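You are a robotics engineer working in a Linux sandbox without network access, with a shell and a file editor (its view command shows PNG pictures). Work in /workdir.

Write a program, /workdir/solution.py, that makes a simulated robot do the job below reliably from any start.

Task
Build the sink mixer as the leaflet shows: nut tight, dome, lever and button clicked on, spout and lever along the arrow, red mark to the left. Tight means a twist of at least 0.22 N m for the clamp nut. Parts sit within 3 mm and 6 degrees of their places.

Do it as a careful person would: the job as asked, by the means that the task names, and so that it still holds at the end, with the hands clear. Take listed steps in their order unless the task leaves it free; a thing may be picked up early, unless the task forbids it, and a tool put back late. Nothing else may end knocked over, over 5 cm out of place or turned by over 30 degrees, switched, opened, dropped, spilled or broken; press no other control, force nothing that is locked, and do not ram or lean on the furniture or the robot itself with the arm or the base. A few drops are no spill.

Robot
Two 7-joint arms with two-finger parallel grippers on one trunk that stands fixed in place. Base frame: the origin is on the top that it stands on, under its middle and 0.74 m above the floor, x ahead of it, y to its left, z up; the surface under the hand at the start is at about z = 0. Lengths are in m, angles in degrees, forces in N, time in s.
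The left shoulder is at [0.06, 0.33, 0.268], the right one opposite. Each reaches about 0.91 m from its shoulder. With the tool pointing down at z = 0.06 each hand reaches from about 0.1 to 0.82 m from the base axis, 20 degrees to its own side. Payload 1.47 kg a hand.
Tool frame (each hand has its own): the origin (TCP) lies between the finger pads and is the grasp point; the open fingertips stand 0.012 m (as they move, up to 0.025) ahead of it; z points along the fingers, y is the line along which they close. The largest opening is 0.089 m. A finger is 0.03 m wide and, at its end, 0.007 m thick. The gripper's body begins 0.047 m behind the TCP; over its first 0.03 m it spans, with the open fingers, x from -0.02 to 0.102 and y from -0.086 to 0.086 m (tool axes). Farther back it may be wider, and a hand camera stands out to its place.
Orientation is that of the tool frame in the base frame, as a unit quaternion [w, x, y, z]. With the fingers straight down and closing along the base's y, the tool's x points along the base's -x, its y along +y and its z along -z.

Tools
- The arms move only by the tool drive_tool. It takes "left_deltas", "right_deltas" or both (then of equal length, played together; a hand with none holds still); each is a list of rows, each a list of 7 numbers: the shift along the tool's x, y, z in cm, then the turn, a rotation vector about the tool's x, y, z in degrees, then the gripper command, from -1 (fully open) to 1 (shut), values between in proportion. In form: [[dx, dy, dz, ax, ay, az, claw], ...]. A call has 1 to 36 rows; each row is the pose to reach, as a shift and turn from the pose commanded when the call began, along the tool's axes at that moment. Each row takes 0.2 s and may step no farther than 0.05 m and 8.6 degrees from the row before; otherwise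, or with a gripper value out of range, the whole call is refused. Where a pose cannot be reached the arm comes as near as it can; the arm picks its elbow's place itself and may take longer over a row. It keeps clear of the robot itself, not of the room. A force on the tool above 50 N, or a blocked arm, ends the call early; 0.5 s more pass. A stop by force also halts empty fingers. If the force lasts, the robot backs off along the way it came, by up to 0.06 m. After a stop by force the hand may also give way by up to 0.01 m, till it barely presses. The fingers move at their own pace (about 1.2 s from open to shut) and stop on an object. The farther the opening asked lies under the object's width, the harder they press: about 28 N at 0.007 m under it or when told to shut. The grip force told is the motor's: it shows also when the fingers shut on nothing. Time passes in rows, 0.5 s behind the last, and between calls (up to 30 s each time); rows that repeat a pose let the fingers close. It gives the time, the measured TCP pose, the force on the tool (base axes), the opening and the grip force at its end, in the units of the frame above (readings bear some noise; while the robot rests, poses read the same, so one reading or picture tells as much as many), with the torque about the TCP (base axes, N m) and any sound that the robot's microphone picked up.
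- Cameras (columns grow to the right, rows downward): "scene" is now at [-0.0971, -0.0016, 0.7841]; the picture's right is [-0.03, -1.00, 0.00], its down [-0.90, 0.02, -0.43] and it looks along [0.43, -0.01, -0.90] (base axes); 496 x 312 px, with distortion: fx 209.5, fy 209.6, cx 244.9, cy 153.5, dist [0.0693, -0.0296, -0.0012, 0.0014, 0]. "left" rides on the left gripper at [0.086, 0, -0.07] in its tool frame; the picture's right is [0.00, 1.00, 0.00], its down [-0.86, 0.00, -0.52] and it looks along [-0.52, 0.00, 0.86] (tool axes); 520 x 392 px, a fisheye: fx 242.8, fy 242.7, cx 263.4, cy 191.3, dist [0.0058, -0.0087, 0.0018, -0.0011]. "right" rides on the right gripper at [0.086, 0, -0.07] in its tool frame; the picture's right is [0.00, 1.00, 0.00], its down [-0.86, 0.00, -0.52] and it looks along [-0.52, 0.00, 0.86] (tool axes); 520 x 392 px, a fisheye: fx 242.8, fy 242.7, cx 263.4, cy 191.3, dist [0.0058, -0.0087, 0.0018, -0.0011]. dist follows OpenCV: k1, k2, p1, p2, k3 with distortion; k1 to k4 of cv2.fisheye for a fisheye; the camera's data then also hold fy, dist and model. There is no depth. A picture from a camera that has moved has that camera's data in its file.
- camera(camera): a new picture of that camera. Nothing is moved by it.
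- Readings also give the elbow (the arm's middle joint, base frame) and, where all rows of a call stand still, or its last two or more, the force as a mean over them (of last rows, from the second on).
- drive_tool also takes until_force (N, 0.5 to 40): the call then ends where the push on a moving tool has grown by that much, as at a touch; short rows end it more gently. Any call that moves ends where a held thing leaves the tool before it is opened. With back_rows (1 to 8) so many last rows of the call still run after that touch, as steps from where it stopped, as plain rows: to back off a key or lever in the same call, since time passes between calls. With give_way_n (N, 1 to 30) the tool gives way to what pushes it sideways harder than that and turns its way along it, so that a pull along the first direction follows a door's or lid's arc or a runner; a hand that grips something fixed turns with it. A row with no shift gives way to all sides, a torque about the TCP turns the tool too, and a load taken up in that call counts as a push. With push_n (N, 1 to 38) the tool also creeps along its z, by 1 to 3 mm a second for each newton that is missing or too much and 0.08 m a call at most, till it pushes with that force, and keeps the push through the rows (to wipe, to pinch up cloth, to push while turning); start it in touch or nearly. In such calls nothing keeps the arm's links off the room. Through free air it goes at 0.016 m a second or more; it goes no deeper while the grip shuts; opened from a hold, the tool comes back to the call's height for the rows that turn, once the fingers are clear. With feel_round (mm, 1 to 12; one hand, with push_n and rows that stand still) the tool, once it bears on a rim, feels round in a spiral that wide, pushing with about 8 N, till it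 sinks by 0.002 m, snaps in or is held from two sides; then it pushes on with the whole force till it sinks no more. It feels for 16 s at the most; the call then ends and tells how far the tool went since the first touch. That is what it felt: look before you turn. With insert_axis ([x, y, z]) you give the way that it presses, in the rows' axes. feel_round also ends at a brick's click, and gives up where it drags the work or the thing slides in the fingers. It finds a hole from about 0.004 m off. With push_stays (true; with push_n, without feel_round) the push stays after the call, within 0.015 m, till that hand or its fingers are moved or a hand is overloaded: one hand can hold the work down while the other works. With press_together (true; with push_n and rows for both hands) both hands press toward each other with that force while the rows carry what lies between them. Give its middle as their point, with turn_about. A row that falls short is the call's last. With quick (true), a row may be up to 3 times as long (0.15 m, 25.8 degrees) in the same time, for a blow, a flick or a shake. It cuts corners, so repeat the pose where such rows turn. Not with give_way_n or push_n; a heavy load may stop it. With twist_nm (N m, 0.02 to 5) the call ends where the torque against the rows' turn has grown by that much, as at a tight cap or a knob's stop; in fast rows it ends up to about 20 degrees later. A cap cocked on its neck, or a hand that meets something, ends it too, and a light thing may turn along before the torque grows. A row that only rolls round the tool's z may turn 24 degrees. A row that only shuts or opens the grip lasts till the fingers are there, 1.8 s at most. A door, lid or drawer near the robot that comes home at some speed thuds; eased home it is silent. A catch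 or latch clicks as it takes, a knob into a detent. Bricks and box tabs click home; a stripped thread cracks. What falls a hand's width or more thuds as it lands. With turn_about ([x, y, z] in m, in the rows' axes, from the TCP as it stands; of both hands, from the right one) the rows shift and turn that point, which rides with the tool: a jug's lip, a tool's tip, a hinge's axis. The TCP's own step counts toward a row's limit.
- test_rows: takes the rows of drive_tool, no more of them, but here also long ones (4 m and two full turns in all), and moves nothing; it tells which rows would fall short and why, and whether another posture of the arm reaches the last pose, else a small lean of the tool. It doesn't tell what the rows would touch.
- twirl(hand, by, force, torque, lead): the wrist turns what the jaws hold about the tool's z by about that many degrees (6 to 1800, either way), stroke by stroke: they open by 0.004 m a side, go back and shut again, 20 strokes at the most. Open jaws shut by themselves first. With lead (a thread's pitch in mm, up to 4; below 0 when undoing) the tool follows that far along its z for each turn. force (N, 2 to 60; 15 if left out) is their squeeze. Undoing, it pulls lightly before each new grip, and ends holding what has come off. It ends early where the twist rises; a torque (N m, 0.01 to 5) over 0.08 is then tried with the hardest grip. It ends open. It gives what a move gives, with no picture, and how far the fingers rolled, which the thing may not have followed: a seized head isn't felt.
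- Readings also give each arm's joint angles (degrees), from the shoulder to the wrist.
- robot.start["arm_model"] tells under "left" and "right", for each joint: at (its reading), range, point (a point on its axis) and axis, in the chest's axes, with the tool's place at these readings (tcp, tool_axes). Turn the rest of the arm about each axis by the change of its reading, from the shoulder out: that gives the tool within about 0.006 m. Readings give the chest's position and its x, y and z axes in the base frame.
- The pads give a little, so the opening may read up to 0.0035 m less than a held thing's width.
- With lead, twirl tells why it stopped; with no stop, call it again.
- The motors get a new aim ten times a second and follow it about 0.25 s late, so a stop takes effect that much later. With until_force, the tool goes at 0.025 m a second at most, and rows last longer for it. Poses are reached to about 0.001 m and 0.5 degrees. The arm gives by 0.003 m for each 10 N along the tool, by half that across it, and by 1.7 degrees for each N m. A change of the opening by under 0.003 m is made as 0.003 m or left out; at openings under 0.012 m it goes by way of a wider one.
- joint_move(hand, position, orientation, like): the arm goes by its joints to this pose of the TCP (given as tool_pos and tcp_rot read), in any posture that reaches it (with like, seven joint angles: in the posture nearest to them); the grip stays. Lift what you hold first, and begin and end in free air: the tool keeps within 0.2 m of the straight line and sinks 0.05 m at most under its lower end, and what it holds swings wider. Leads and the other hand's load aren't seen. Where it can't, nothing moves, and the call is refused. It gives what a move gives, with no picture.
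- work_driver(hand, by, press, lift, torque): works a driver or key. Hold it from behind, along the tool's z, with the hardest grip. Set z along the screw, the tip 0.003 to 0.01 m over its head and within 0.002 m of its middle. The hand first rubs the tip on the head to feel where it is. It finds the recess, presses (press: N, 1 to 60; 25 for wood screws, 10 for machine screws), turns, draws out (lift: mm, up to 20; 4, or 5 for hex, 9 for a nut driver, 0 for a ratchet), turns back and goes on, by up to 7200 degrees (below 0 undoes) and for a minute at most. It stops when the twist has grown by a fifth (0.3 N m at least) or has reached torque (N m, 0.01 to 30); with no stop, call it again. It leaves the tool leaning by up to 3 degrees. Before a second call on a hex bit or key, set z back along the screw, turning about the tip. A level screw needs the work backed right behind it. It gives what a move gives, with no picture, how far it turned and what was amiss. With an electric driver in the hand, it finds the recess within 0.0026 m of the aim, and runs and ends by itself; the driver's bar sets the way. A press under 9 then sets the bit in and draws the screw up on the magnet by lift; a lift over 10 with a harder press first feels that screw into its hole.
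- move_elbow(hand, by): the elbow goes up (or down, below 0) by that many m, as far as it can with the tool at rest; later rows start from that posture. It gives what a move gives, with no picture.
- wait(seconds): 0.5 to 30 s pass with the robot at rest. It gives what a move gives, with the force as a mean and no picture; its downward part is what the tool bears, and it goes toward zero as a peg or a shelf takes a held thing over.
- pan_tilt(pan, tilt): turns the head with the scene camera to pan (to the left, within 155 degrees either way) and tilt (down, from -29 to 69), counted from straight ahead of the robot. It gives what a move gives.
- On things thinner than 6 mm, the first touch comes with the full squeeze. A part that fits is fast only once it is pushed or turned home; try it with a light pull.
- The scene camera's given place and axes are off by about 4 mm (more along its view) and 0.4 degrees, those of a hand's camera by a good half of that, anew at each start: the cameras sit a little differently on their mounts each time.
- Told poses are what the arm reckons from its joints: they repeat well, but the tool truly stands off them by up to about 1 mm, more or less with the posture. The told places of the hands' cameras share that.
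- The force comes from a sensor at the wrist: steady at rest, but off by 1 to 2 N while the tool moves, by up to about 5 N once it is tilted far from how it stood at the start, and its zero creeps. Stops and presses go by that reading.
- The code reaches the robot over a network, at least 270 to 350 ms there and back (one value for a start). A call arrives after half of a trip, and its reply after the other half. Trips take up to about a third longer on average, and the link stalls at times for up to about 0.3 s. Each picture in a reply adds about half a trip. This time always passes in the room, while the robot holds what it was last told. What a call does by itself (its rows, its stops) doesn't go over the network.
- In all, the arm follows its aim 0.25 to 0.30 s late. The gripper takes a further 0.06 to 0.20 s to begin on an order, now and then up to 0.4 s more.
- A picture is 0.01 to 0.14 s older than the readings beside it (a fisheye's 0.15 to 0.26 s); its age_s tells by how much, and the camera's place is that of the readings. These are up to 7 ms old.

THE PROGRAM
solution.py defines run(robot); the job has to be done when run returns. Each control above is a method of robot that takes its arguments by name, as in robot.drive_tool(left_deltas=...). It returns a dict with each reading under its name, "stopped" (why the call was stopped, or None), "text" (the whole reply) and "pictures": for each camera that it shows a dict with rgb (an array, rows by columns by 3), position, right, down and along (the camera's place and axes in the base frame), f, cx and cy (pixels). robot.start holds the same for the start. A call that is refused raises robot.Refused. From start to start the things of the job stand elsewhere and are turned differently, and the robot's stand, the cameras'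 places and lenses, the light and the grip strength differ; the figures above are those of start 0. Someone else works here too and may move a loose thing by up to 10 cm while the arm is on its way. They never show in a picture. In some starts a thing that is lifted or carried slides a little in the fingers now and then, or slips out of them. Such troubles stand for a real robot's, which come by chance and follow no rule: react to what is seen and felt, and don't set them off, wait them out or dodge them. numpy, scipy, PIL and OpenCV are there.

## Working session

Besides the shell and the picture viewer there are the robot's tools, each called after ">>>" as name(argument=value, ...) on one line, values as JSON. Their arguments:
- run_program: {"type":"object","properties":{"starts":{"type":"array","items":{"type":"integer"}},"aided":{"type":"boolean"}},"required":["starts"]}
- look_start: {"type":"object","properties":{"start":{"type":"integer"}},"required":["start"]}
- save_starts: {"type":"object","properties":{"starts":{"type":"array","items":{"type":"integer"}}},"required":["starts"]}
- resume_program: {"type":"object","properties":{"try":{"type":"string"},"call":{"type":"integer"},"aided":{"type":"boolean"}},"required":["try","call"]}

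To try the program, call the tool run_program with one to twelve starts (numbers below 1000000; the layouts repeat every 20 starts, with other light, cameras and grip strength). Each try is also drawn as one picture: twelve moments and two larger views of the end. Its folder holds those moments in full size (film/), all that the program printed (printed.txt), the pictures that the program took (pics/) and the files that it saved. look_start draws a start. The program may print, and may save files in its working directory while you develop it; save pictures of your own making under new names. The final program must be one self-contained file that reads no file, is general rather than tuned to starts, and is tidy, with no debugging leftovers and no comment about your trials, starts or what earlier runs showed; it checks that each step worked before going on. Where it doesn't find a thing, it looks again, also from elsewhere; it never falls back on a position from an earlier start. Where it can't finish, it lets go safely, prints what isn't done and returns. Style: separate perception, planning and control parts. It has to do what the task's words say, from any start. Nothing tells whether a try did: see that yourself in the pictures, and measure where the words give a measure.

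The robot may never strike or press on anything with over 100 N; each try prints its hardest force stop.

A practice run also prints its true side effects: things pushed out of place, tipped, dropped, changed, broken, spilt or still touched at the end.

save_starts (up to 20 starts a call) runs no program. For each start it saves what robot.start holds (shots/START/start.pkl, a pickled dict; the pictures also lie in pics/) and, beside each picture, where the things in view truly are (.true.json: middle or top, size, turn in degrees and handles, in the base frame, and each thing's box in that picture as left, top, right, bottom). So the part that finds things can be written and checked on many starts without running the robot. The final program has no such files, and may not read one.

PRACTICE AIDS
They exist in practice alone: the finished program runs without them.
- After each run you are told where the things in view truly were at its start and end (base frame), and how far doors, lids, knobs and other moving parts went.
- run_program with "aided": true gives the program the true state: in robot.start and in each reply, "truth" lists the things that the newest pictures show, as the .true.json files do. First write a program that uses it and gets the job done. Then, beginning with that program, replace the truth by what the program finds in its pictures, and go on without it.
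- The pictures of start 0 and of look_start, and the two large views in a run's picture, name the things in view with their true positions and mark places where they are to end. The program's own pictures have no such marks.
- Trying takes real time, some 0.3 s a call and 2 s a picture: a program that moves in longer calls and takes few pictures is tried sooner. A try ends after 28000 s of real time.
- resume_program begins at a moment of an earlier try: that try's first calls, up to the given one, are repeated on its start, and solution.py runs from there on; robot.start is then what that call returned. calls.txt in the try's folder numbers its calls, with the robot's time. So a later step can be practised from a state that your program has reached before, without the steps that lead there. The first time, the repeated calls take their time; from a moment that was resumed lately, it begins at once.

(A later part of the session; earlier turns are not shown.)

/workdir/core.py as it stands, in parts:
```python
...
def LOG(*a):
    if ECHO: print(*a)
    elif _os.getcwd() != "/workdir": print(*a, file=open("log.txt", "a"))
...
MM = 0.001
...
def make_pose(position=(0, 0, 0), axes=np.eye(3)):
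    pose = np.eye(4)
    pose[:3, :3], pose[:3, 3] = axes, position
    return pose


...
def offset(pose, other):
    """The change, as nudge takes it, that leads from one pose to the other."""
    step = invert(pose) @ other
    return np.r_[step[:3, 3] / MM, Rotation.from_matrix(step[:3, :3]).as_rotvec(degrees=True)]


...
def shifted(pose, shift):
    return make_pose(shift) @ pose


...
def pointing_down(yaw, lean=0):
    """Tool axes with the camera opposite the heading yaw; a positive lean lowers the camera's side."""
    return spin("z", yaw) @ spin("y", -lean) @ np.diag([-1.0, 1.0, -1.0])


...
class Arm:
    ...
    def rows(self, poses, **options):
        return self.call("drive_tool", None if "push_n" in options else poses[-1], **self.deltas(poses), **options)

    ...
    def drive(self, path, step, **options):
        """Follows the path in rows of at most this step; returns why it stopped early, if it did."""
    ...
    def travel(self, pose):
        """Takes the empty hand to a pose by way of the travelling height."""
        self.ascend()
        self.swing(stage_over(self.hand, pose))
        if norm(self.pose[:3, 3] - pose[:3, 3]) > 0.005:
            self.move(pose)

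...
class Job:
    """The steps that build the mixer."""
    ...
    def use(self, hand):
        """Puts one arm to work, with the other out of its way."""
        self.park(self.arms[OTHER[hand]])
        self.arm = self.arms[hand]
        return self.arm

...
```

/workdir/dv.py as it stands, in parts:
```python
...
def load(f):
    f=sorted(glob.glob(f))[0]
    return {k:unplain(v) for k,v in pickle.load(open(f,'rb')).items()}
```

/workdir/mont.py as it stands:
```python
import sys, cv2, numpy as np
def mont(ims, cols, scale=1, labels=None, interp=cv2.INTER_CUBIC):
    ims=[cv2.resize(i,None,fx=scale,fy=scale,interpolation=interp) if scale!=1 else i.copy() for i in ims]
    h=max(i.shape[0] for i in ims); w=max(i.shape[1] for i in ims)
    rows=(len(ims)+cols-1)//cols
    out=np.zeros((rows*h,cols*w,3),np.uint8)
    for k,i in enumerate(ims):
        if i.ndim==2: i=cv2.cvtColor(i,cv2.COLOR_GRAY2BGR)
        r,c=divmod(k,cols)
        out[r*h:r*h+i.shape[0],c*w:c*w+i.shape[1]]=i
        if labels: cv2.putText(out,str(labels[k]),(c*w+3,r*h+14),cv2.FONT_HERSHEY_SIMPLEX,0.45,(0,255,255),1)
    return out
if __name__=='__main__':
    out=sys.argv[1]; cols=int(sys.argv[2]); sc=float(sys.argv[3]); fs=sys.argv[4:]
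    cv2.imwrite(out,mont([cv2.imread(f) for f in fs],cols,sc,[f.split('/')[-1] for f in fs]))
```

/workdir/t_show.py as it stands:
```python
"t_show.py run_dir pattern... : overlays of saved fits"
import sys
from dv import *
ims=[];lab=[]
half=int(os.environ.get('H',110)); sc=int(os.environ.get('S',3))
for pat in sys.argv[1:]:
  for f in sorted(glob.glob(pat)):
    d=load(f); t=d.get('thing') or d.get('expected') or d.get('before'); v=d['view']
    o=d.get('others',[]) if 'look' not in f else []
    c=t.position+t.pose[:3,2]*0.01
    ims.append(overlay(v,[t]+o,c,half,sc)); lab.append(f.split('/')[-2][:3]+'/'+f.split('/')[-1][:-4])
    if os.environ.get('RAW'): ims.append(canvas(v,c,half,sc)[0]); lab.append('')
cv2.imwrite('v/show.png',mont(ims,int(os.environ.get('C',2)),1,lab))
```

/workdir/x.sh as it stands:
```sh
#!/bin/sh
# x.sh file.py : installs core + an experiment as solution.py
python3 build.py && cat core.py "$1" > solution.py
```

```bash
cd /workdir; grep -v -E "^   [lr] |^cand|^   test" runs/043_start5/log.txt | cut -c1-200 | head -30; grep -v -E "^   [lr] |^cand|^   test every" runs/043_start13/log.txt | cut -c1-170
```

```text
body right [359.72  -0.3    0.  ] 179.9851396756008 [-0.27  2.42 -5.76  0.28  0.28 -0.02]
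body left [359.86  -0.07   0.  ] 179.9205432359362 [ 2.39  2.76  0.44  0.2   0.08 -0.09]
plan base ring left yaw -150 lean 0 turn 0 cost 2.8
again base ring 0.61
closely base ring [-0.28 -0.24  0.    0.    0.    0.  ]
again base ring 0.62
closely base ring [-0.08 -0.12  0.    0.    0.    0.  ]
held base ring [0.57 0.58] [-0.71  0.18  0.02  0.03  0.12 -0.  ] [-0.47  0.2  -0.17  0.02  0.54 -0.  ]
axis [ 0.37 -0.32] held off [-0.32 -0.43]
held base ring [0.56 0.58] [ 0.05  0.02 -0.    0.02  0.08  0.  ] [ 0.54  0.01 -0.41  0.    0.78  0.  ]
axis [ 0.26 -0.22] held off [-0.36 -0.52]
inserted base ring short 1.2 M [0.09 0.15 0.  ]
height base ring [-0.01  0.07  5.08 -0.01  0.    0.  ] 0.41 0.51
TROUBLE the base ring sits too high
TROUBLE there is no room to grasp the base ring
TROUBLE there is no room to grasp the base ring
TROUBLE there is no room to grasp the base ring
TROUBLE there is no room to grasp the base ring
body right [311.27  50.33   0.  ] -179.9850448008122 [-1.25  2.47  1.27  0.1   0.07 -0.14]
body left [310.44  50.4    0.  ] 179.9458981816336 [-0.9   0.32 -3.67 -0.07 -0.09  0.37]
plan base ring left yaw 105 lean 15 turn -45 cost 7.6
again base ring 0.62
closely base ring [-0.36  0.2   0.    0.    0.    0.  ]
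again base ring 0.08
closely base ring [11.27 57.    0.    0.    0.    0.  ]
plan base ring left yaw 165 lean 25 turn 0 cost 8.7
again base ring 0.64
closely base ring [-0.33 -2.57  0.    0.    0.    0.  ]
again base ring 0.57
closely base ring [-1.31 -0.14  0.    0.    0.    0.  ]
held base ring [0.44 0.44] [-0.19  0.19 -0.04 -0.06 -0.08  0.  ] [ 0.25  0.17 -0.57 -0.06  0.03  0.  ]
axis [-0.24 -0.04] held off [0.06 0.19]
held base ring [0.45 0.47] [ 0.03 -0.01 -0.04 -0.02 -0.04  0.  ] [ 0.39 -0.05 -0.49 -0.04  0.1  -0.  ]
axis [-0.24 -0.28] held off [0.21 0.13]
inserted base ring short -0.6 M [0.1  0.03 0.  ]
height base ring [-0.01  0.09  1.6  -0.06  0.06 -0.  ] 0.44 0.53
plan slip ring left yaw 75 lean 0 turn 0 cost 4.1
again slip ring 0.66
closely slip ring [-0.01  0.69  0.    0.    0.    0.  ]
again slip ring 0.63
closely slip ring [ 0.45 -0.01  0.    0.    0.    0.  ]
held slip ring [0.59 0.62] [ 0.14  0.09 -0.11  0.01 -0.11  0.  ] [ 0.9   0.09 -0.96 -0.    0.24 -0.  ]
axis [-0.1  -0.36] held off [-0.51 -0.1 ]
held slip ring [0.59 0.61] [ 0.06  0.01 -0.09  0.02 -0.06  0.  ] [ 0.79  0.02 -0.88  0.01  0.4   0.  ]
axis [-0.21 -0.02] held off [0.66 0.14]
inserted slip ring short 0.3 M [-0.05  0.12  0.01]
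PROBE slip ring x [-0.82 -3.06] [-1.52  2.25] y [ 0.34 -3.39] [-0.51  2.6 ] centre -1.17 -0.08
height slip ring [-0.06  0.02  1.62  0.   -0.02 -0.  ] 0.66 0.72
plan spout left yaw -81 lean 0 turn -99 cost 3.7
again spout 0.57
closely spout [ 0.83 -0.31  0.    0.    0.    0.14]
again spout 0.56
closely spout [ 0.07  0.12  0.    0.    0.   -0.31]
held spout [0.54 0.56] [-0.59  0.2  -0.13  0.05 -0.31  0.29] [-0.71  0.09 -0.69  0.06 -0.59  0.27]
axis [-0.27 -0.39] held off [-0.86 -0.02]
held spout [0.55 0.57] [-0.17 -0.04 -0.11  0.03 -0.32 -0.01] [-0.24 -0.08 -0.31  0.05 -0.55  0.05]
axis [-0.27 -0.3 ] held off [0.38 0.26]
inserted spout short -0.1 M [-0.01 -0.06  0.01]
PROBE spout x [-0.63 -4.51] [-1.27  2.49] y [ 0.06 -2.8 ] [-0.63  1.51] centre -0.95 -0.29
height spout [-0.34  0.02 -3.27 -0.09  0.22 -0.  ] 0.4 0.47
plan slip ring left yaw 75 lean 0 turn 0 cost 3.4
again slip ring 0.67
closely slip ring [ 0.05 -0.09  0.    0.    0.    0.  ]
again slip ring 0.67
closely slip ring [-0.04 -0.1   0.    0.    0.    0.  ]
held slip ring [0.55 0.56] [-0.43  0.17 -0.11 -0.   -0.16  0.  ] [-0.18  0.19 -0.17  0.01 -1.31 -0.  ]
axis [-0.13 -0.09] held off [-0.43  0.53]
held slip ring [0.59 0.6 ] [ 0.11  0.01 -0.1  -0.   -0.1   0.  ] [ 0.85 -0.04 -0.93 -0.01  0.2   0.  ]
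axis [-0.25  0.01] held off [0.05 0.15]
inserted slip ring short 1.4 M [0.08 0.03 0.  ]
PROBE slip ring x [-0.8  -2.72] [-1.56  1.29] y [ 0.18 -2.54] [-0.83  2.73] centre -1.18 -0.33
height slip ring [-0.07  0.14  1.19 -0.01  0.17 -0.  ] 0.58 0.68
plan cartridge left yaw 168 lean 0 turn -153 cost 4.3
again cartridge 0.69
closely cartridge [-0.57 -0.21  0.    0.    0.   -2.95]
again cartridge 0.6
closely cartridge [ 0.08 -0.05  0.    0.    0.    1.22]
held cartridge [0.53 0.56] [-0.32  0.03  0.04 -0.02 -0.19  1.08] [-1.13  0.06  0.78  0.01 -0.87  0.94]
axis [-0.2   0.19] held off [ 0.23 -0.1 ]
held cartridge [0.51 0.47] [-0.02  0.05  0.04 -0.   -0.15 -0.63] [-1.43  0.01  3.55 -0.    3.18  0.06]
axis [-0.33  0.22] held off [ 0.15 -0.06]
inserted cartridge short 0.0 M [0.05 0.03 0.02]
PROBE cartridge x [-0.   -2.65] [-0.87  2.56] y [ 0.94 -0.84] [-0.17  3.13] centre -0.44 0.39
height cartridge [ 0.14 -0.04  0.    0.1   0.23 -0.07] 0.57 0.6
plan nut right yaw -105 lean 25 turn 0 cost 9.9
again nut 0.74
closely nut [-0.68 -0.45  0.    0.    0.    0.  ]
again nut 0.74
closely nut [ 0.03 -0.18  0.    0.    0.    0.  ]
held nut [0.76 0.78] [-0.33  0.07 -0.01  0.01  0.08 -0.  ] [-0.06  0.1  -0.16 -0.    0.53 -0.  ]
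axis [-0.33 -0.14] held off [ 0.43 -0.56]
held nut [0.75 0.77] [ 0.05  0.09 -0.01 -0.02  0.09  0.  ] [ 0.45 -0.   -0.31 -0.    0.56 -0.  ]
axis [-0.25 -0.13] held off [-0.85  0.16]
inserted nut short 11.7 M [-0.03 -0.03  0.03]
held nut [0.26 0.67] [-0.06  0.05 -0.02 -0.   -0.02 -0.  ] [ -1.65  -0.03   0.35  -0.01 -11.22   0.  ]
axis [-0.22 -0.18] held off [-0.42 -1.27]
held nut [0.69 0.7 ] [ 0.07 -0.03 -0.01 -0.01  0.01 -0.  ] [ 0.11 -0.04 -0.05 -0.01  0.05  0.  ]
axis [-0.11 -0.22] held off [ 0.12 -0.42]
inserted nut short -0.9 M [-0.02 -0.06  0.04]
inserted nut short -0.9 M [-0.02 -0.06  0.04]
height nut [ 0.15  0.14  0.42 -0.09  0.07 -0.  ] 0.61 0.75
height nut [ 0.16  0.11  1.88 -0.15 -0.13  0.  ] 0.43 0.8
plan dome right yaw 135 lean 0 turn 0 cost 3.3
again dome 0.44
closely dome [1.6  0.01 0.   0.   0.   0.  ]
again dome 0.42
closely dome [-1.53 -0.41  0.    0.    0.    0.  ]
held dome [0.44 0.46] [-0.24  0.07 -0.01  0.    0.05  0.  ] [-0.66  0.06  0.21  0.01 -3.51 -0.  ]
axis [0.38 0.06] held off [-0.48 -0.36]
held dome [0.44 0.46] [-0.04  0.02  0.04 -0.01  0.03 -0.  ] [-0.43 -0.    0.23  0.01 -3.59 -0.  ]
axis [0.42 0.1 ] held off [0.63 0.21]
inserted dome short 5.2 M [-0.06 -0.08  0.  ]
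held dome [0.37 0.44] [ 0.24 -0.02  0.03 -0.   -0.1   0.  ] [-1.03 -0.03  0.22  0.02 -3.8  -0.  ]
axis [0.19 0.1 ] held off [ 0.44 -0.24]
held dome [0.39 0.47] [-0.07  0.02  0.02  0.   -0.1  -0.  ] [-1.01 -0.1   0.29  0.   -6.16 -0.  ]
axis [ 0.26 -0.05] held off [-0.49 -0.26]
inserted dome short 5.3 M [ 0.   -0.03  0.01]
inserted dome short -0.2 M [ 0.02 -0.03  0.01]
height dome [ 0.08  0.07 -1.46 -0.14  0.07  0.  ] 0.36 0.38
height dome [ 0.06  0.11  0.24 -0.05 -0.12 -0.  ] 0.46 0.47
plan lever left yaw 57 lean 0 turn 153 cost 8.6
again lever 0.56
closely lever [ 0.89  0.81  0.    0.    0.   -0.25]
again lever 0.47
closely lever [0.23 0.08 0.   0.   0.   0.25]
held lever [0.49 0.61] [-0.58  0.29 -0.08 -0.   -0.05  1.75] [ 0.27  0.11 -1.55 -0.   -0.54  2.52]
axis [-0.04  0.01] held off [ 0.39 -0.19]
held lever [0.64 0.64] [-0.11  0.04  0.01  0.01  0.1   0.06] [ 0.05  0.05 -0.04  0.01  0.42 -0.06]
axis [ 0.05 -0.09] held off [-1.09 -0.16]
inserted lever short 11.7 M [0.02 0.03 0.01]
held lever [0.64 0.64] [ 0.09  0.05 -0.01 -0.02  0.01  0.01] [ 0.11  0.03 -0.03 -0.02  0.03 -0.03]
axis [-0.06  0.06] held off [ 0.92 -0.6 ]
held lever [0.62 0.62] [ 0.04 -0.02  0.01 -0.   -0.02 -0.04] [-0.01 -0.01  0.05 -0.   -0.07 -0.02]
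axis [-0.06  0.16] held off [-0.54  0.24]
inserted lever short 10.1 M [0.02 0.03 0.01]
inserted lever short 1.9 M [-0.01  0.01  0.  ]
PROBE lever x [-0.62 -2.95] [-1.35  2.41] y [ 0.36 -4.82] [-0.48  2.89] centre -0.99 -0.06
height lever [ 0.15 -0.03  2.07  0.08  0.19 -0.2 ] 0.34 0.58
height lever [ 0.01  0.12  1.93  0.06 -0.   -0.08] 0.3 0.61
plan button right yaw -143 lean 15 turn 68 cost 6.8
again button 0.73
closely button [0.26 1.15 0.   0.   0.   1.76]
again button 0.66
closely button [-0.51  0.36  0.    0.    0.    0.26]
held button [0.44 0.64] [-0.05  0.05  0.03  0.01  0.03 -0.91] [-3.51  0.11  4.57 -0.    2.36  0.  ]
axis [-0.24  0.18] held off [ 1.77 -4.35]
held button [0.63 0.63] [ 0.03  0.12  0.02  0.01 -0.   -0.62] [-0.62  0.12  0.87 -0.    0.14 -0.4 ]
axis [-0.16  0.01] held off [-0.1   0.29]
inserted button short 2.3 M [ 0.02 -0.02  0.04]
PROBE button x [ 2.36 -0.61] [0.93 2.67] y [ 0.71 -2.16] [-0.55  1.14] centre 1.65 0.08
height button [-0.22 -0.08  0.3  -0.02 -0.06 -0.42] 0.7 0.76
height button [ 0.07  0.04  6.15 -0.    0.03 -2.54] 0.19 0.29
TROUBLE the button did not click
plan button left yaw 177 lean 0 turn 2 cost 2.6
again button 0.59
closely button [ 3.74 -8.04  0.    0.    0.   -1.35]
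plan button left yaw 26 lean 0 turn 4 cost 2.6
again button 0.6
closely button [-0.64  0.18 -0.    0.    0.    3.33]
again button 0.56
closely button [-0.01  0.18  0.    0.    0.   -0.65]
held button [0.52 0.6 ] [-0.35 -0.31  0.01  0.01  0.03  0.86] [-6.18  0.17  6.41 -0.   -0.08  0.17]
axis [-0.21  0.21] held off [ 0.57 -0.08]
held button [0.53 0.6 ] [-0.2  -0.    0.02  0.   -0.   -0.5 ] [-3.98  0.29  4.5   0.    0.69 -0.65]
axis [-0.14 -0.01] held off [-0.63  0.52]
inserted button short 4.9 M [0.01 0.03 0.01]
held button [0.5  0.62] [-0.04 -0.01  0.02 -0.    0.02  0.4 ] [-4.9   0.4   5.64  0.    0.36  0.19]
axis [-0.34  0.22] held off [4.8  1.82]
held button [0.66 0.67] [ 0.23  0.09  0.01 -0.01  0.01  0.72] [-0.7   0.15  1.15 -0.01  0.36  0.88]
axis [-0.31  0.11] held off [-1.26 -0.04]
inserted button short 0.7 M [0.07 0.   0.01]
inserted button short 0.7 M [0.07 0.   0.01]
PROBE button x [ 0.99 -1.27] [-0.78  0.98] y [ 1.56 -0.58] [-0.04  2.64] centre 0.1 0.76
height button [-0.   -0.    0.13  0.   -0.02  0.47] 0.26 0.26
height button [ 0.08 -0.14  4.3   0.12  0.07  0.49] 0.18 0.23
TROUBLE the button did not click
plan button left yaw 120 lean 0 turn 0 cost 3.7
again button 0.27
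TROUBLE the button is no longer where it was seen
moved []
TROUBLE the button was not found
moved []
TROUBLE the button was not found
```

```bash
cd /workdir && ls runs/043_start13/*.pkl | tail -32 | xargs -n1 basename | tr '\n' ' '; grep -n "plan button right" runs/043_start13/log.txt; awk '/plan button right/{f=1} f' runs/043_start13/log.txt | grep -E "^   [lr] " | sed -n 10,62p | cut -c1-150; cat t_probe.py
```

```text
042_held_dome.pkl 043_held_dome.pkl 044_check_dome.pkl 045_check_dome.pkl 046_look_lever.pkl 047_look_lever.pkl 048_held_lever.pkl 049_held_lever.pkl 050_stuck_lever.pkl 051_held_lever.pkl 052_held_lever.pkl 053_check_lever.pkl 054_check_lever.pkl 055_look_button.pkl 056_look_button.pkl 057_held_button.pkl 058_held_button.pkl 059_check_button.pkl 060_check_button.pkl 061_look_button.pkl 062_look_button.pkl 063_look_button.pkl 064_held_button.pkl 065_held_button.pkl 066_stuck_button.pkl 067_held_button.pkl 068_held_button.pkl 069_check_button.pkl 070_check_button.pkl 071_look_button.pkl 072_search_button.pkl 073_search_button.pkl 419:plan button right yaw -143 lean 15 turn 68 cost 6.8
   r drive 795.2 [305.   24.1 252.5] w 0.016 F [-0.6  0.1  0.2]  
   r drive 796.6 [312.   48.2 252.2] w 0.016 F [-0.2  0.1 -0.3]  
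   r drive 799.1 [309.8  54.3 250.7] w 0.016 F [-0.4  0.2 -0.2]  
   r drive 800.4 [309.8  54.1 247.6] w 0.016 F [-0.4  0.1  0.1]  
   r drive 802.8 [310.4  53.3 242.7] w 0.016 F [-0.4  0.3  0.1]  
   r drive 804.1 [309.8  54.3 239.6] w 0.016 F [-0.5 -0.3  0. ]  
   r drive 806.1 [309.5  54.3 233.9] w 0.016 F [-1.6 -2.3  6. ] {'until_force': 8} 
   r drive 807.4 [309.4  54.3 233.9] w 0.016 F [-1.2 -1.4  4.2]  
   r drive 808.6 [309.3  56.1 234.1] w 0.016 F [-0.3 -1.8  4.2]  
   r drive 809.9 [309.1  54.4 234. ] w 0.016 F [-1.   1.4  3.5]  
   r drive 811.1 [308.9  54.5 234. ] w 0.016 F [ 0.7 -0.1  3.5]  
   r drive 812.3 [310.1  55.4 234.1] w 0.016 F [-2.5 -0.9  4.5]  
   r drive 813.8 [309.8  55.1 234. ] w 0.016 F [-0.1  0.8  4.8]  
   r drive 815.7 [309.7  55.  234. ] w 0.0276 F [-0.7  0.1  0.2]  
   r drive 816.9 [309.4  54.7 247.1] w 0.0276 F [-0.4  0.2 -0.4]  
   r drive 818.8 [309.4  54.7 246.8] w 0.0887 F [-0.5  0.2 -0.3]  
   r drive 821.0 [311.1  50.8 247.1] w 0.0887 F [-0.2  0.  -0.1]  
   r drive 823.3 [311.  51. 247.] w 0.0 F [-0.2 -0.1 -0.1]  
   r drive 824.7 [310.   50.8 242.3] w 0.0 F [-0.6  0.3 -0.1]  
   r drive 826.0 [312.1  50.5 240.1] w 0.0 F [-0.6  0.4 -0.1]  
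   r drive 827.8 [311.9  50.9 237.3] w 0.0 F [-0.5  0.5  0.6] {'until_force': 5} ["stopped in row 5 (right hand): the force on the tool changed by as 
   r drive 829.0 [312.   51.  237.3] w 0.0 F [-1.2 -0.5  3.4]  
   r drive 830.2 [311.9  51.  237.2] w 0.0 F [-0.5 -1.3  6.4]  
   r drive 831.5 [311.9  50.9 237.2] w 0.0 F [-1.4 -0.8  9.2]  
   r drive 832.7 [312.   50.9 237.1] w 0.0 F [-3.2 -3.1 14.4]  
   r drive 834.0 [311.9  50.9 237.1] w 0.0 F [-2.3 -3.6 17.1]  
   r drive 835.2 [311.9  50.8 237. ] w 0.0 F [-3.3 -3.3 20.2]  
   r drive 836.5 [311.9  50.7 237. ] w 0.0 F [-2.6 -3.8 23.2]  
   r drive 837.7 [311.9  50.7 236.9] w 0.0 F [-3.4 -5.3 26.6]  
   r drive 839.0 [311.9  50.7 236.9] w 0.0 F [-4.7 -4.9 29.6]  
   r drive 840.2 [311.8  50.6 236.8] w 0.0 F [-3.7 -5.3 32.1]  
   r drive 841.5 [311.8  50.5 236.8] w 0.0 F [-3.3 -4.1 35.9]  
   r drive 842.7 [311.9  50.5 236.8] w 0.0 F [-4.3 -5.6 39.4]  
   r drive 843.9 [311.8  50.3 236.8] w 0.0 F [-3.9 -4.5 40.5]  
   r drive 845.2 [311.7  50.2 236.8] w 0.0 F [-2.2 -3.8 40.8]  
   r drive 846.4 [311.6  50.3 236.5] w 0.0 F [-2.5 -1.9 41.2]  
   r drive 847.7 [311.7  50.4 236.5] w 0.0 F [-3.  -2.6 43. ]  
   r drive 850.5 [312.   50.5 237.4] w 0.0 F [-0.7  0.2  0.8]  
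   r drive 851.8 [311.   50.1 237.5] w 0.0 F [-0.5  0.3  0.3]  
   r drive 853.2 [310.8  49.9 242.3] w 0.0 F [-0.5  0.2  0.1]  
   r drive 854.5 [311.   50.1 239.9] w 0.0 F [-0.5  0.3  0.3]  
   r drive 856.2 [311.3  50.5 237.3] w 0.0 F [-0.6  0.4  1. ] {'until_force': 5} ["stopped in row 4 (right hand): the force on the tool changed by as 
   r drive 857.4 [311.4  50.8 237.3] w 0.0 F [-1.  -0.3  3.6]  
   r drive 858.7 [311.5  51.  237.2] w 0.0 F [-0.9  0.4  6.3]  
   r drive 859.9 [311.6  51.  237.2] w 0.0 F [-1.5 -1.   9.6]  
   r drive 861.1 [311.5  51.2 237.1] w 0.0 F [-2.9 -3.4 14.7]  
   r drive 862.4 [311.6  51.2 237.1] w 0.0 F [-4.2 -5.3 18.2]  
   r drive 863.6 [311.5  51.1 237. ] w 0.0 F [-3.5 -3.9 20.6]  
   r drive 864.9 [311.4  51.  237. ] w 0.0 F [-2.9 -4.1 23.4]  
   r drive 866.1 [311.4  51.1 236.9] w 0.0 F [-3.6 -5.7 26.8]  
   r drive 867.4 [311.3  50.9 236.9] w 0.0 F [-2.9 -4.  29. ]  
   r drive 868.6 [311.3  50.9 236.8] w 0.0 F [-3.6 -5.3 32.5]  
   r drive 869.9 [311.3  50.8 236.8] w 0.0 F [-3.4 -4.5 35.9]  
"re-estimates held-minus-axis with the present code and compares with the touch probes"
import sys,re
from dv import *
def recal(d):
    s=load(d+'/000*'); V=s['views']; n=len(V)-8; out={}
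    for k,h in enumerate(('right','left')):
        close=V[n+4*k:n+4*k+4]; mine=close+[v for v in V[:n] if np.allclose(v.camera.mount,close[0].camera.mount)]
        cam=Camera(close[0].camera.mount)
        for v in mine: v.camera=cam
        out[cam.mount.tobytes()]=(cam,calibrate(mine,s['bodies'][k]))
    return out
def cases(d):
    cal=recal(d); log=open(d+'/log.txt').read().split('\n'); fs=sorted(glob.glob(d+'/*held*')); i=-1; ax=None; out=[]
    for l in log:
        if l.startswith('held '): i+=1
        if l.startswith('axis'): ax=np.array(l.split('held off')[1].strip(' []').split(),float)
        if l.startswith('stuck') or l.startswith('felt'): pass
        if l.startswith('PROBE'):
            c=np.array(l.split('centre')[1].split(),float); D=load(fs[i]); v=D['view']; v.camera,body=cal[v.camera.mount.tobytes()]
            flat=spin('z',heading(v.tool[:,0]))[:2,:2]; D['others'][0]=body
            out.append((D,flat,flat.T@ax-c,fs[i]))
    return out
if __name__=='__main__':
  for d in sorted(sum((glob.glob(a) for a in sys.argv[1:]),[])):
    for D,flat,truth,f in cases(d):
        v,t,o=D['view'],D['thing'],D['others']
        b=measure_body(v,o[0],[t,*o[1:]]); axis=apply(b.pose,np.array([0,0,.15]))[:2]
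        row=[]
        for lz,lp in ((0.2,0.3),(1,0.3),(3,3)):
            h=fit_edges([v],t,(2,0.5,lz,0.2,lp,0 if t.model.round else 3),o,make_pose(t.position,v.tool[:3,:3]))
            row+=[flat.T@(h.position[:2]-axis)*1000-truth, round((h.position-t.position)[2]*1000,2)]
        print(f[5:8],f.split('/')[1][9:],f[-13:-4].rjust(10),*row)
```

```bash
cd /workdir && H=60 S=3 C=4 RAW=1 python3 t_show.py 'runs/043_start13/05[689]*' 'runs/043_start13/06[0389]*' 'runs/043_start13/070*'; python3 - <<'E'
from dv import *
d=load('runs/043_start13/060*')
for t in d['view'].picture['truth']: print(t)
d=load('runs/043_start13/055*')
for t in d['view'].picture['truth']: print(t)
E
```

```text
{'name': 'base ring', 'centre': [0.31, 0.05, 0.035], 'size': [0.058, 0.058, 0.01], 'yaw': 55.0, 'tilt': 0, 'foot_top_z': [0.03, 0.04]}
{'name': 'slip ring', 'centre': [0.31, 0.05, 0.135], 'size': [0.05, 0.05, 0.005], 'yaw': -151.0, 'tilt': 2, 'foot_top_z': [0.132, 0.138]}
{'name': 'swivel spout', 'centre': [0.262, 0.106, 0.11], 'size': [0.05, 0.197, 0.042], 'yaw': -139.0, 'tilt': 2, 'foot_top_z': [0.086, 0.133]}
{'name': 'slip ring', 'centre': [0.31, 0.05, 0.088], 'size': [0.05, 0.05, 0.005], 'yaw': -117.0, 'tilt': 2, 'foot_top_z': [0.085, 0.092]}
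{'name': 'tap cartridge', 'centre': [0.309, 0.05, 0.149], 'size': [0.035, 0.038, 0.066], 'yaw': -90.0, 'tilt': 0, 'foot_top_z': [0.116, 0.182]}
{'name': 'clamp nut', 'centre': [0.31, 0.05, 0.15], 'size': [0.05, 0.05, 0.022], 'yaw': 172.0, 'tilt': 0, 'foot_top_z': [0.139, 0.161]}
{'name': 'dome cover', 'centre': [0.31, 0.05, 0.159], 'size': [0.05, 0.05, 0.016], 'yaw': -50.0, 'tilt': 0, 'foot_top_z': [0.151, 0.168]}
{'name': 'tap lever', 'centre': [0.269, 0.05, 0.183], 'size': [0.044, 0.127, 0.027], 'yaw': -90.0, 'tilt': 0, 'foot_top_z': [0.169, 0.196]}
{'name': 'index button', 'centre': [0.308, 0.058, 0.204], 'size': [0.016, 0.016, 0.016], 'yaw': -91.0, 'tilt': 0, 'foot_top_z': [0.196, 0.212]}
{'name': 'mixer leaflet', 'centre': [0.609, 0.05, 0.133], 'size': [0.42, 0.193, 0.265], 'yaw': -90.0, 'tilt': 0, 'foot_top_z': [0.0, 0.265]}
{'name': 'ring rest', 'centre': [0.324, 0.341, 0.012], 'size': [0.18, 0.07, 0.024], 'yaw': -102.0, 'tilt': 0, 'foot_top_z': [0.0, 0.024]}
{'name': 'base ring', 'centre': [0.31, 0.05, 0.035], 'size': [0.058, 0.058, 0.01], 'yaw': 55.0, 'tilt': 0, 'foot_top_z': [0.03, 0.04]}
{'name': 'slip ring', 'centre': [0.31, 0.05, 0.135], 'size': [0.05, 0.05, 0.005], 'yaw': -151.0, 'tilt': 2, 'foot_top_z': [0.132, 0.138]}
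{'name': 'swivel spout', 'centre': [0.262, 0.106, 0.11], 'size': [0.05, 0.197, 0.042], 'yaw': -139.0, 'tilt': 2, 'foot_top_z': [0.086, 0.133]}
{'name': 'slip ring', 'centre': [0.31, 0.05, 0.088], 'size': [0.05, 0.05, 0.005], 'yaw': -117.0, 'tilt': 2, 'foot_top_z': [0.085, 0.092]}
{'name': 'tap cartridge', 'centre': [0.309, 0.05, 0.149], 'size': [0.035, 0.038, 0.066], 'yaw': -90.0, 'tilt': 0, 'foot_top_z': [0.116, 0.182]}
{'name': 'clamp nut', 'centre': [0.31, 0.05, 0.15], 'size': [0.05, 0.05, 0.022], 'yaw': 172.0, 'tilt': 0, 'foot_top_z': [0.139, 0.161]}
{'name': 'dome cover', 'centre': [0.31, 0.05, 0.159], 'size': [0.05, 0.05, 0.016], 'yaw': -50.0, 'tilt': 0, 'foot_top_z': [0.151, 0.168]}
{'name': 'tap lever', 'centre': [0.269, 0.05, 0.183], 'size': [0.044, 0.127, 0.027], 'yaw': -90.0, 'tilt': 0, 'foot_top_z': [0.169, 0.196]}
{'name': 'index button', 'centre': [0.238, -0.213, 0.008], 'size': [0.016, 0.016, 0.016], 'yaw': -158.0, 'tilt': 0, 'foot_top_z': [0.0, 0.016]}
{'name': 'ring rest', 'centre': [0.324, 0.341, 0.012], 'size': [0.18, 0.07, 0.024], 'yaw': -102.0, 'tilt': 0, 'foot_top_z': [0.0, 0.024]}
```

View /workdir/v/show.png

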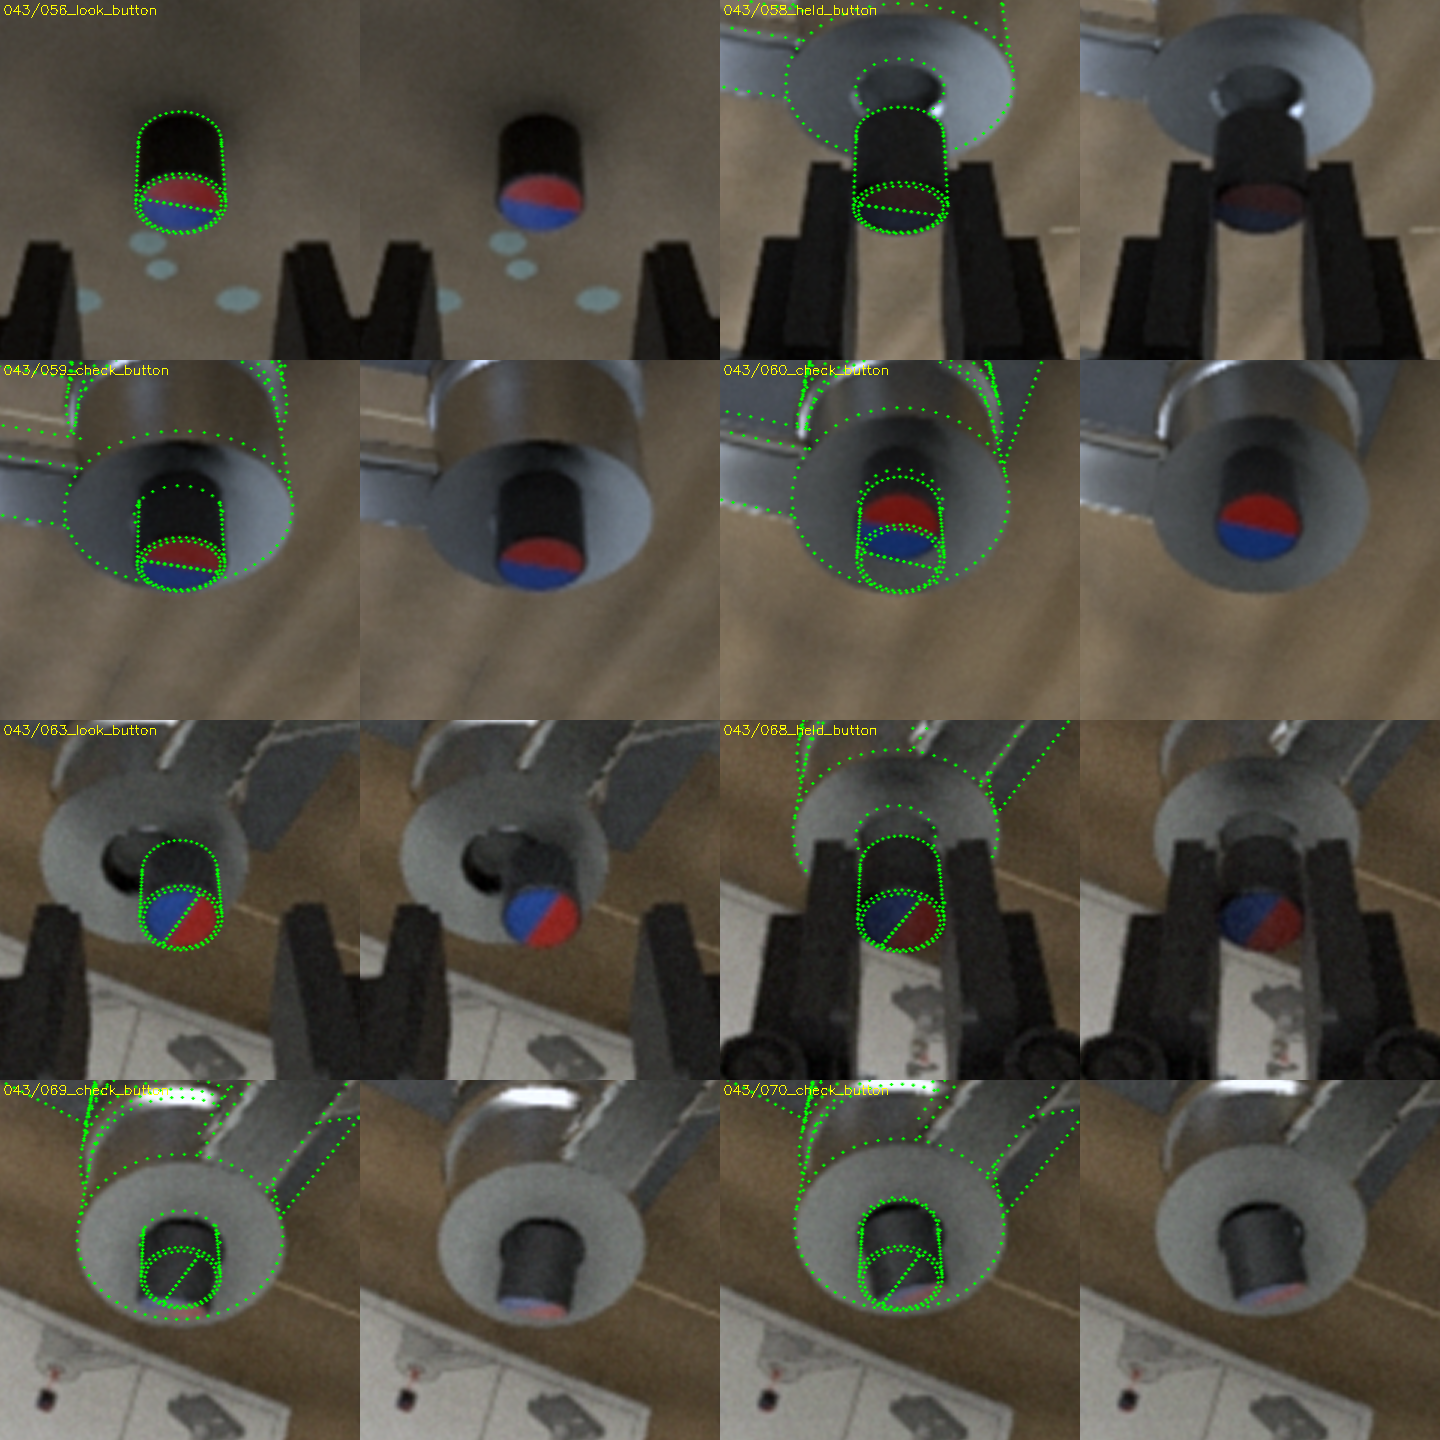

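```bash
cd /workdir && cat > x2.py <<'E'
def run(robot):
    job = Job(robot)
    rnd = np.random.default_rng(1)
    for hand, yaw, lean in (("right", 150, 0), ("left", -90, 15)):
        arm = job.use(hand)
        base = make_pose((0.31, 0.05, 0.26), pointing_down(yaw, lean))
        arm.travel(base)
        def go(tag, *ds, step=0.02, hold=1, **o):
            poses = [shifted(base, np.array(d) * MM) for d in ds]
            if o: arm.drive(poses, step, **o)
            else: arm.rows(poses + poses[-1:] * hold)
            LOG("E", tag, np.array(ds[-1], float), (arm.pose - arm.aim)[:3, 3] / MM, offset(arm.aim, arm.pose)[3:])
        for d in ((0,0,5),(0,0,0),(0,0,-3),(0,0,-6),(0,0,-9),(0,0,0),(0,0,-9),(0,0,0),(0,0,-20),(0,0,0)):
            go("v", d)
        for h in (3, 6): go("hold", (0,0,0), hold=h)
        for k in range(6):
            x, y = rnd.uniform(-1.5, 1.5, 2)
            go("updown", (x, y, 8), (x, y, 8), (x, y, 4), (x, y, 0))
            go("  creep", (x, y, -10), step=0.002, until_force=8)
        for k in range(6):
            x, y = rnd.uniform(-1.5, 1.5, 2)
            go("slow", (x, y, 8), (x, y, 8), *[(x, y, z) for z in range(7, -1, -1)])
        for k in range(6):
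            x, y = rnd.uniform(-1.5, 1.5, 2)
            go("shake", (x, y, 4), (x, y, -4), (x, y, 3), (x, y, -2), (x, y, 1.5), (x, y, 0))
E
./x.sh x2.py
```

```text
(no output)
```

>>> run_program(starts=[13])

```text
start 13: the program ran to its end; ended at 168 s after 81 calls; force stops 0; side effects: none; picture: runs/044_start13/film.png
truly, at the start (base frame, m): base ring middle [0.172, 0.169, 0.005], turned 52.0 degrees; slip ring middle [0.333, 0.385, 0.021], turned -102.0 degrees; swivel spout middle [0.441, 0.274, 0.021], turned 9.0 degrees; slip ring middle [0.315, 0.297, 0.021], turned -102.0 degrees; tap cartridge middle [0.13, 0.028, 0.033], turned 60.0 degrees; clamp nut middle [0.072, -0.2, 0.011], turned 166.0 degrees; dome cover middle [0.392, -0.22, 0.008], turned -48.0 degrees; tap lever middle [0.424, -0.077, 0.014], turned 116.0 degrees; index button middle [0.238, -0.213, 0.008], turned -158.0 degrees; ring rest middle [0.324, 0.341, 0.012], turned -102.0 degrees; mixer leaflet middle [0.609, 0.05, 0.133], turned -90.0 degrees
truly, at the end (base frame, m): base ring middle [0.172, 0.169, 0.005], turned 52.0 degrees; slip ring middle [0.333, 0.385, 0.021], turned -102.0 degrees; swivel spout middle [0.441, 0.274, 0.021], turned 9.0 degrees; slip ring middle [0.315, 0.297, 0.021], turned -102.0 degrees; tap cartridge middle [0.13, 0.028, 0.033], turned 60.0 degrees; clamp nut middle [0.072, -0.2, 0.011], turned 166.0 degrees; dome cover middle [0.392, -0.22, 0.008], turned -48.0 degrees; tap lever middle [0.424, -0.077, 0.014], turned 116.0 degrees; index button middle [0.238, -0.213, 0.008], turned -158.0 degrees; mixer leaflet middle [0.609, 0.05, 0.133], turned -90.0 degrees; ring rest middle [0.324, 0.341, 0.012],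 turned -102.0 degrees
```

```bash
cd /workdir && grep "^E" runs/044*/log.txt
```

```text
E v [0. 0. 5.] [-0.1  0.3  0.2] [0.03 0.11 0.02]
E v [0. 0. 0.] [-0.1  0.3 -0.1] [-0.08  0.14  0.02]
E v [ 0.  0. -3.] [0.1 0.5 0.4] [-0.08  0.14  0.02]
E v [ 0.  0. -6.] [ 0.1  0.3 -0.3] [-0.08  0.14  0.02]
E v [ 0.  0. -9.] [ 0.   0.6 -0.4] [-0.08  0.14  0.02]
E v [0. 0. 0.] [-0.3  0.2  0.4] [0.03 0.11 0.02]
E v [ 0.  0. -9.] [-0.1  0.2 -0.2] [-0.08  0.14  0.02]
E v [0. 0. 0.] [-0.4  0.1 -0.2] [0.03 0.11 0.02]
E v [  0.   0. -20.] [-0.3  0.1  0.1] [-0.08  0.14  0.02]
E v [0. 0. 0.] [ 0.2 -0.2  0.2] [0.03 0.11 0.02]
E hold [0. 0. 0.] [ 0.2 -0.3  0. ] [0.03 0.11 0.02]
E hold [0. 0. 0.] [ 0.2 -0.3  0. ] [0.03 0.11 0.02]
E updown [0.04 1.35 0.  ] [0.26 0.15 0.5 ] [-0.08  0.14  0.02]
E   creep [  0.04   1.35 -10.  ] [0.26 0.15 0.1 ] [-0.08  0.14  0.02]
E updown [-1.07  1.35  0.  ] [-0.53 -0.05 -0.3 ] [-0.08  0.14  0.02]
E   creep [ -1.07   1.35 -10.  ] [-0.23  0.25  0.1 ] [-0.08  0.14  0.02]
E updown [-0.56 -0.23  0.  ] [ 0.36 -0.17 -0.2 ] [-0.08  0.14  0.02]
E   creep [ -0.56  -0.23 -10.  ] [0.16 0.13 0.1 ] [-0.08  0.14  0.02]
E updown [ 0.98 -0.27  0.  ] [ 0.32 -0.03 -0.3 ] [-0.08  0.14  0.02]
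E   creep [  0.98  -0.27 -10.  ] [ 0.12 -0.33 -0.1 ] [-0.08  0.14  0.02]
E updown [ 0.15 -1.42  0.  ] [ 0.05 -0.18 -0.5 ] [-0.08  0.14  0.02]
E   creep [  0.15  -1.42 -10.  ] [ 0.25  0.32 -0.2 ] [-0.08  0.14  0.02]
E updown [0.76 0.11 0.  ] [-0.36  0.29  0.  ] [-0.08  0.14  0.02]
E   creep [  0.76   0.11 -10.  ] [-0.26 -0.01  0.3 ] [-0.08  0.14  0.02]
E slow [-0.51  0.87  0.  ] [ 0.01 -0.27 -0.4 ] [-0.08  0.14  0.02]
E slow [-0.59 -0.14  0.  ] [ 0.09 -0.46 -0.1 ] [-0.08  0.14  0.02]
E slow [-1.1  -0.29  0.  ] [-0.1  -0.11 -0.8 ] [-0.08  0.14  0.02]
E slow [-0.89 -0.71  0.  ] [-0.91 -0.19  0.2 ] [0.03 0.11 0.02]
E slow [ 0.75 -0.66  0.  ] [-0.25 -0.64 -0.6 ] [-0.08  0.14  0.02]
E slow [-0.04  1.44  0.  ] [ 0.24  0.06 -0.6 ] [-0.08  0.14  0.02]
E shake [1.38 0.67 0.  ] [ 0.02 -0.17  0.5 ] [0.03 0.11 0.02]
E shake [ 0.12 -0.67  0.  ] [0.18 0.07 0.  ] [-0.08  0.14  0.02]
E shake [-1.02  1.41  0.  ] [-0.08  0.09 -0.2 ] [-0.08  0.14  0.02]
E shake [ 0.05 -1.15  0.  ] [-0.15 -0.05 -0.4 ] [-0.08  0.14  0.02]
E shake [0.37 0.83 0.  ] [-0.07 -0.23  0.  ] [-0.08  0.14  0.02]
E shake [0.34 1.25 0.  ] [ 0.16 -0.35 -0.1 ] [-0.08  0.14  0.02]
E v [0. 0. 5.] [-0.5  0.   0.3] [0.01 0.06 0.08]
E v [0. 0. 0.] [-0.1 -0.1 -0.2] [0.09 0.14 0.07]
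E v [ 0.  0. -3.] [-0.2 -0.2 -0.7] [0.09 0.14 0.07]
E v [ 0.  0. -6.] [ 0.   0.1 -0.5] [0.09 0.14 0.07]
E v [ 0.  0. -9.] [ 0.2 -0.4 -0.4] [0.09 0.14 0.07]
E v [0. 0. 0.] [0.  0.4 0.2] [0.01 0.06 0.08]
E v [ 0.  0. -9.] [0.2 0.  0.1] [0.09 0.14 0.07]
E v [0. 0. 0.] [0.2 0.3 0.2] [0.01 0.06 0.08]
E v [  0.   0. -20.] [-0.5  0.6 -0.3] [0.09 0.14 0.07]
E v [0. 0. 0.] [ 0.6  0.1 -0.1] [0.01 0.06 0.08]
E hold [0. 0. 0.] [ 0.6  0.1 -0.3] [0.01 0.06 0.08]
E hold [0. 0. 0.] [ 0.6  0.1 -0.3] [0.01 0.06 0.08]
E updown [-1.38  0.09  0.  ] [-0.22  0.31  0.1 ] [0.01 0.06 0.08]
E   creep [ -1.38   0.09 -10.  ] [-0.12  0.31  0.  ] [0.09 0.14 0.07]
E updown [-0.12 -1.31  0.  ] [-0.08  0.21  0.  ] [0.09 0.14 0.07]
E   creep [ -0.12  -1.31 -10.  ] [-0.08  0.31 -0.2 ] [0.09 0.14 0.07]
E updown [0.42 1.06 0.  ] [-0.02  0.34 -0.2 ] [0.09 0.14 0.07]
E   creep [  0.42   1.06 -10.  ] [ 0.18  0.24 -0.1 ] [0.09 0.14 0.07]
E updown [ 0.28 -0.72  0.  ] [0.32 0.12 0.2 ] [0.09 0.14 0.07]
E   creep [  0.28  -0.72 -10.  ] [ 0.32  0.32 -0.4 ] [0.09 0.14 0.07]
E updown [1.02 0.03 0.  ] [ 0.08  0.57 -0.7 ] [0.09 0.14 0.07]
E   creep [  1.02   0.03 -10.  ] [ 0.38  0.17 -0.1 ] [0.09 0.14 0.07]
E updown [0.03 0.76 0.  ] [-0.03  0.04 -0.2 ] [0.09 0.14 0.07]
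E   creep [  0.03   0.76 -10.  ] [-0.13  0.24 -0.2 ] [0.09 0.14 0.07]
E slow [-1.06  0.96  0.  ] [-0.14 -0.06 -0.5 ] [0.09 0.14 0.07]
E slow [0.55 0.86 0.  ] [-0.25  0.64 -0.5 ] [0.09 0.14 0.07]
E slow [-0.93  0.91  0.  ] [-0.47 -0.31 -0.3 ] [0.09 0.14 0.07]
E slow [-0.93 -1.26  0.  ] [ 0.13 -0.14 -0.4 ] [0.09 0.14 0.07]
E slow [1.07 1.08 0.  ] [ 0.33  0.12 -0.3 ] [0.09 0.14 0.07]
E slow [ 1.13 -0.08  0.  ] [ 0.47 -0.12 -0.1 ] [0.09 0.14 0.07]
E shake [-0.68 -1.48  0.  ] [ 0.38  0.18 -0.4 ] [0.09 0.14 0.07]
E shake [0.44 0.66 0.  ] [ 0.06  0.14 -0.6 ] [0.09 0.14 0.07]
E shake [ 1.01 -0.65  0.  ] [-0.21  0.15 -0.4 ] [0.09 0.14 0.07]
E shake [-0.85  0.42  0.  ] [ 0.15  0.08 -0.1 ] [0.09 0.14 0.07]
E shake [0.92 1.39 0.  ] [ 0.18  0.11 -0.4 ] [0.09 0.14 0.07]
E shake [-1.05 -0.05  0.  ] [-0.05  0.15 -0.6 ] [0.09 0.14 0.07]
```

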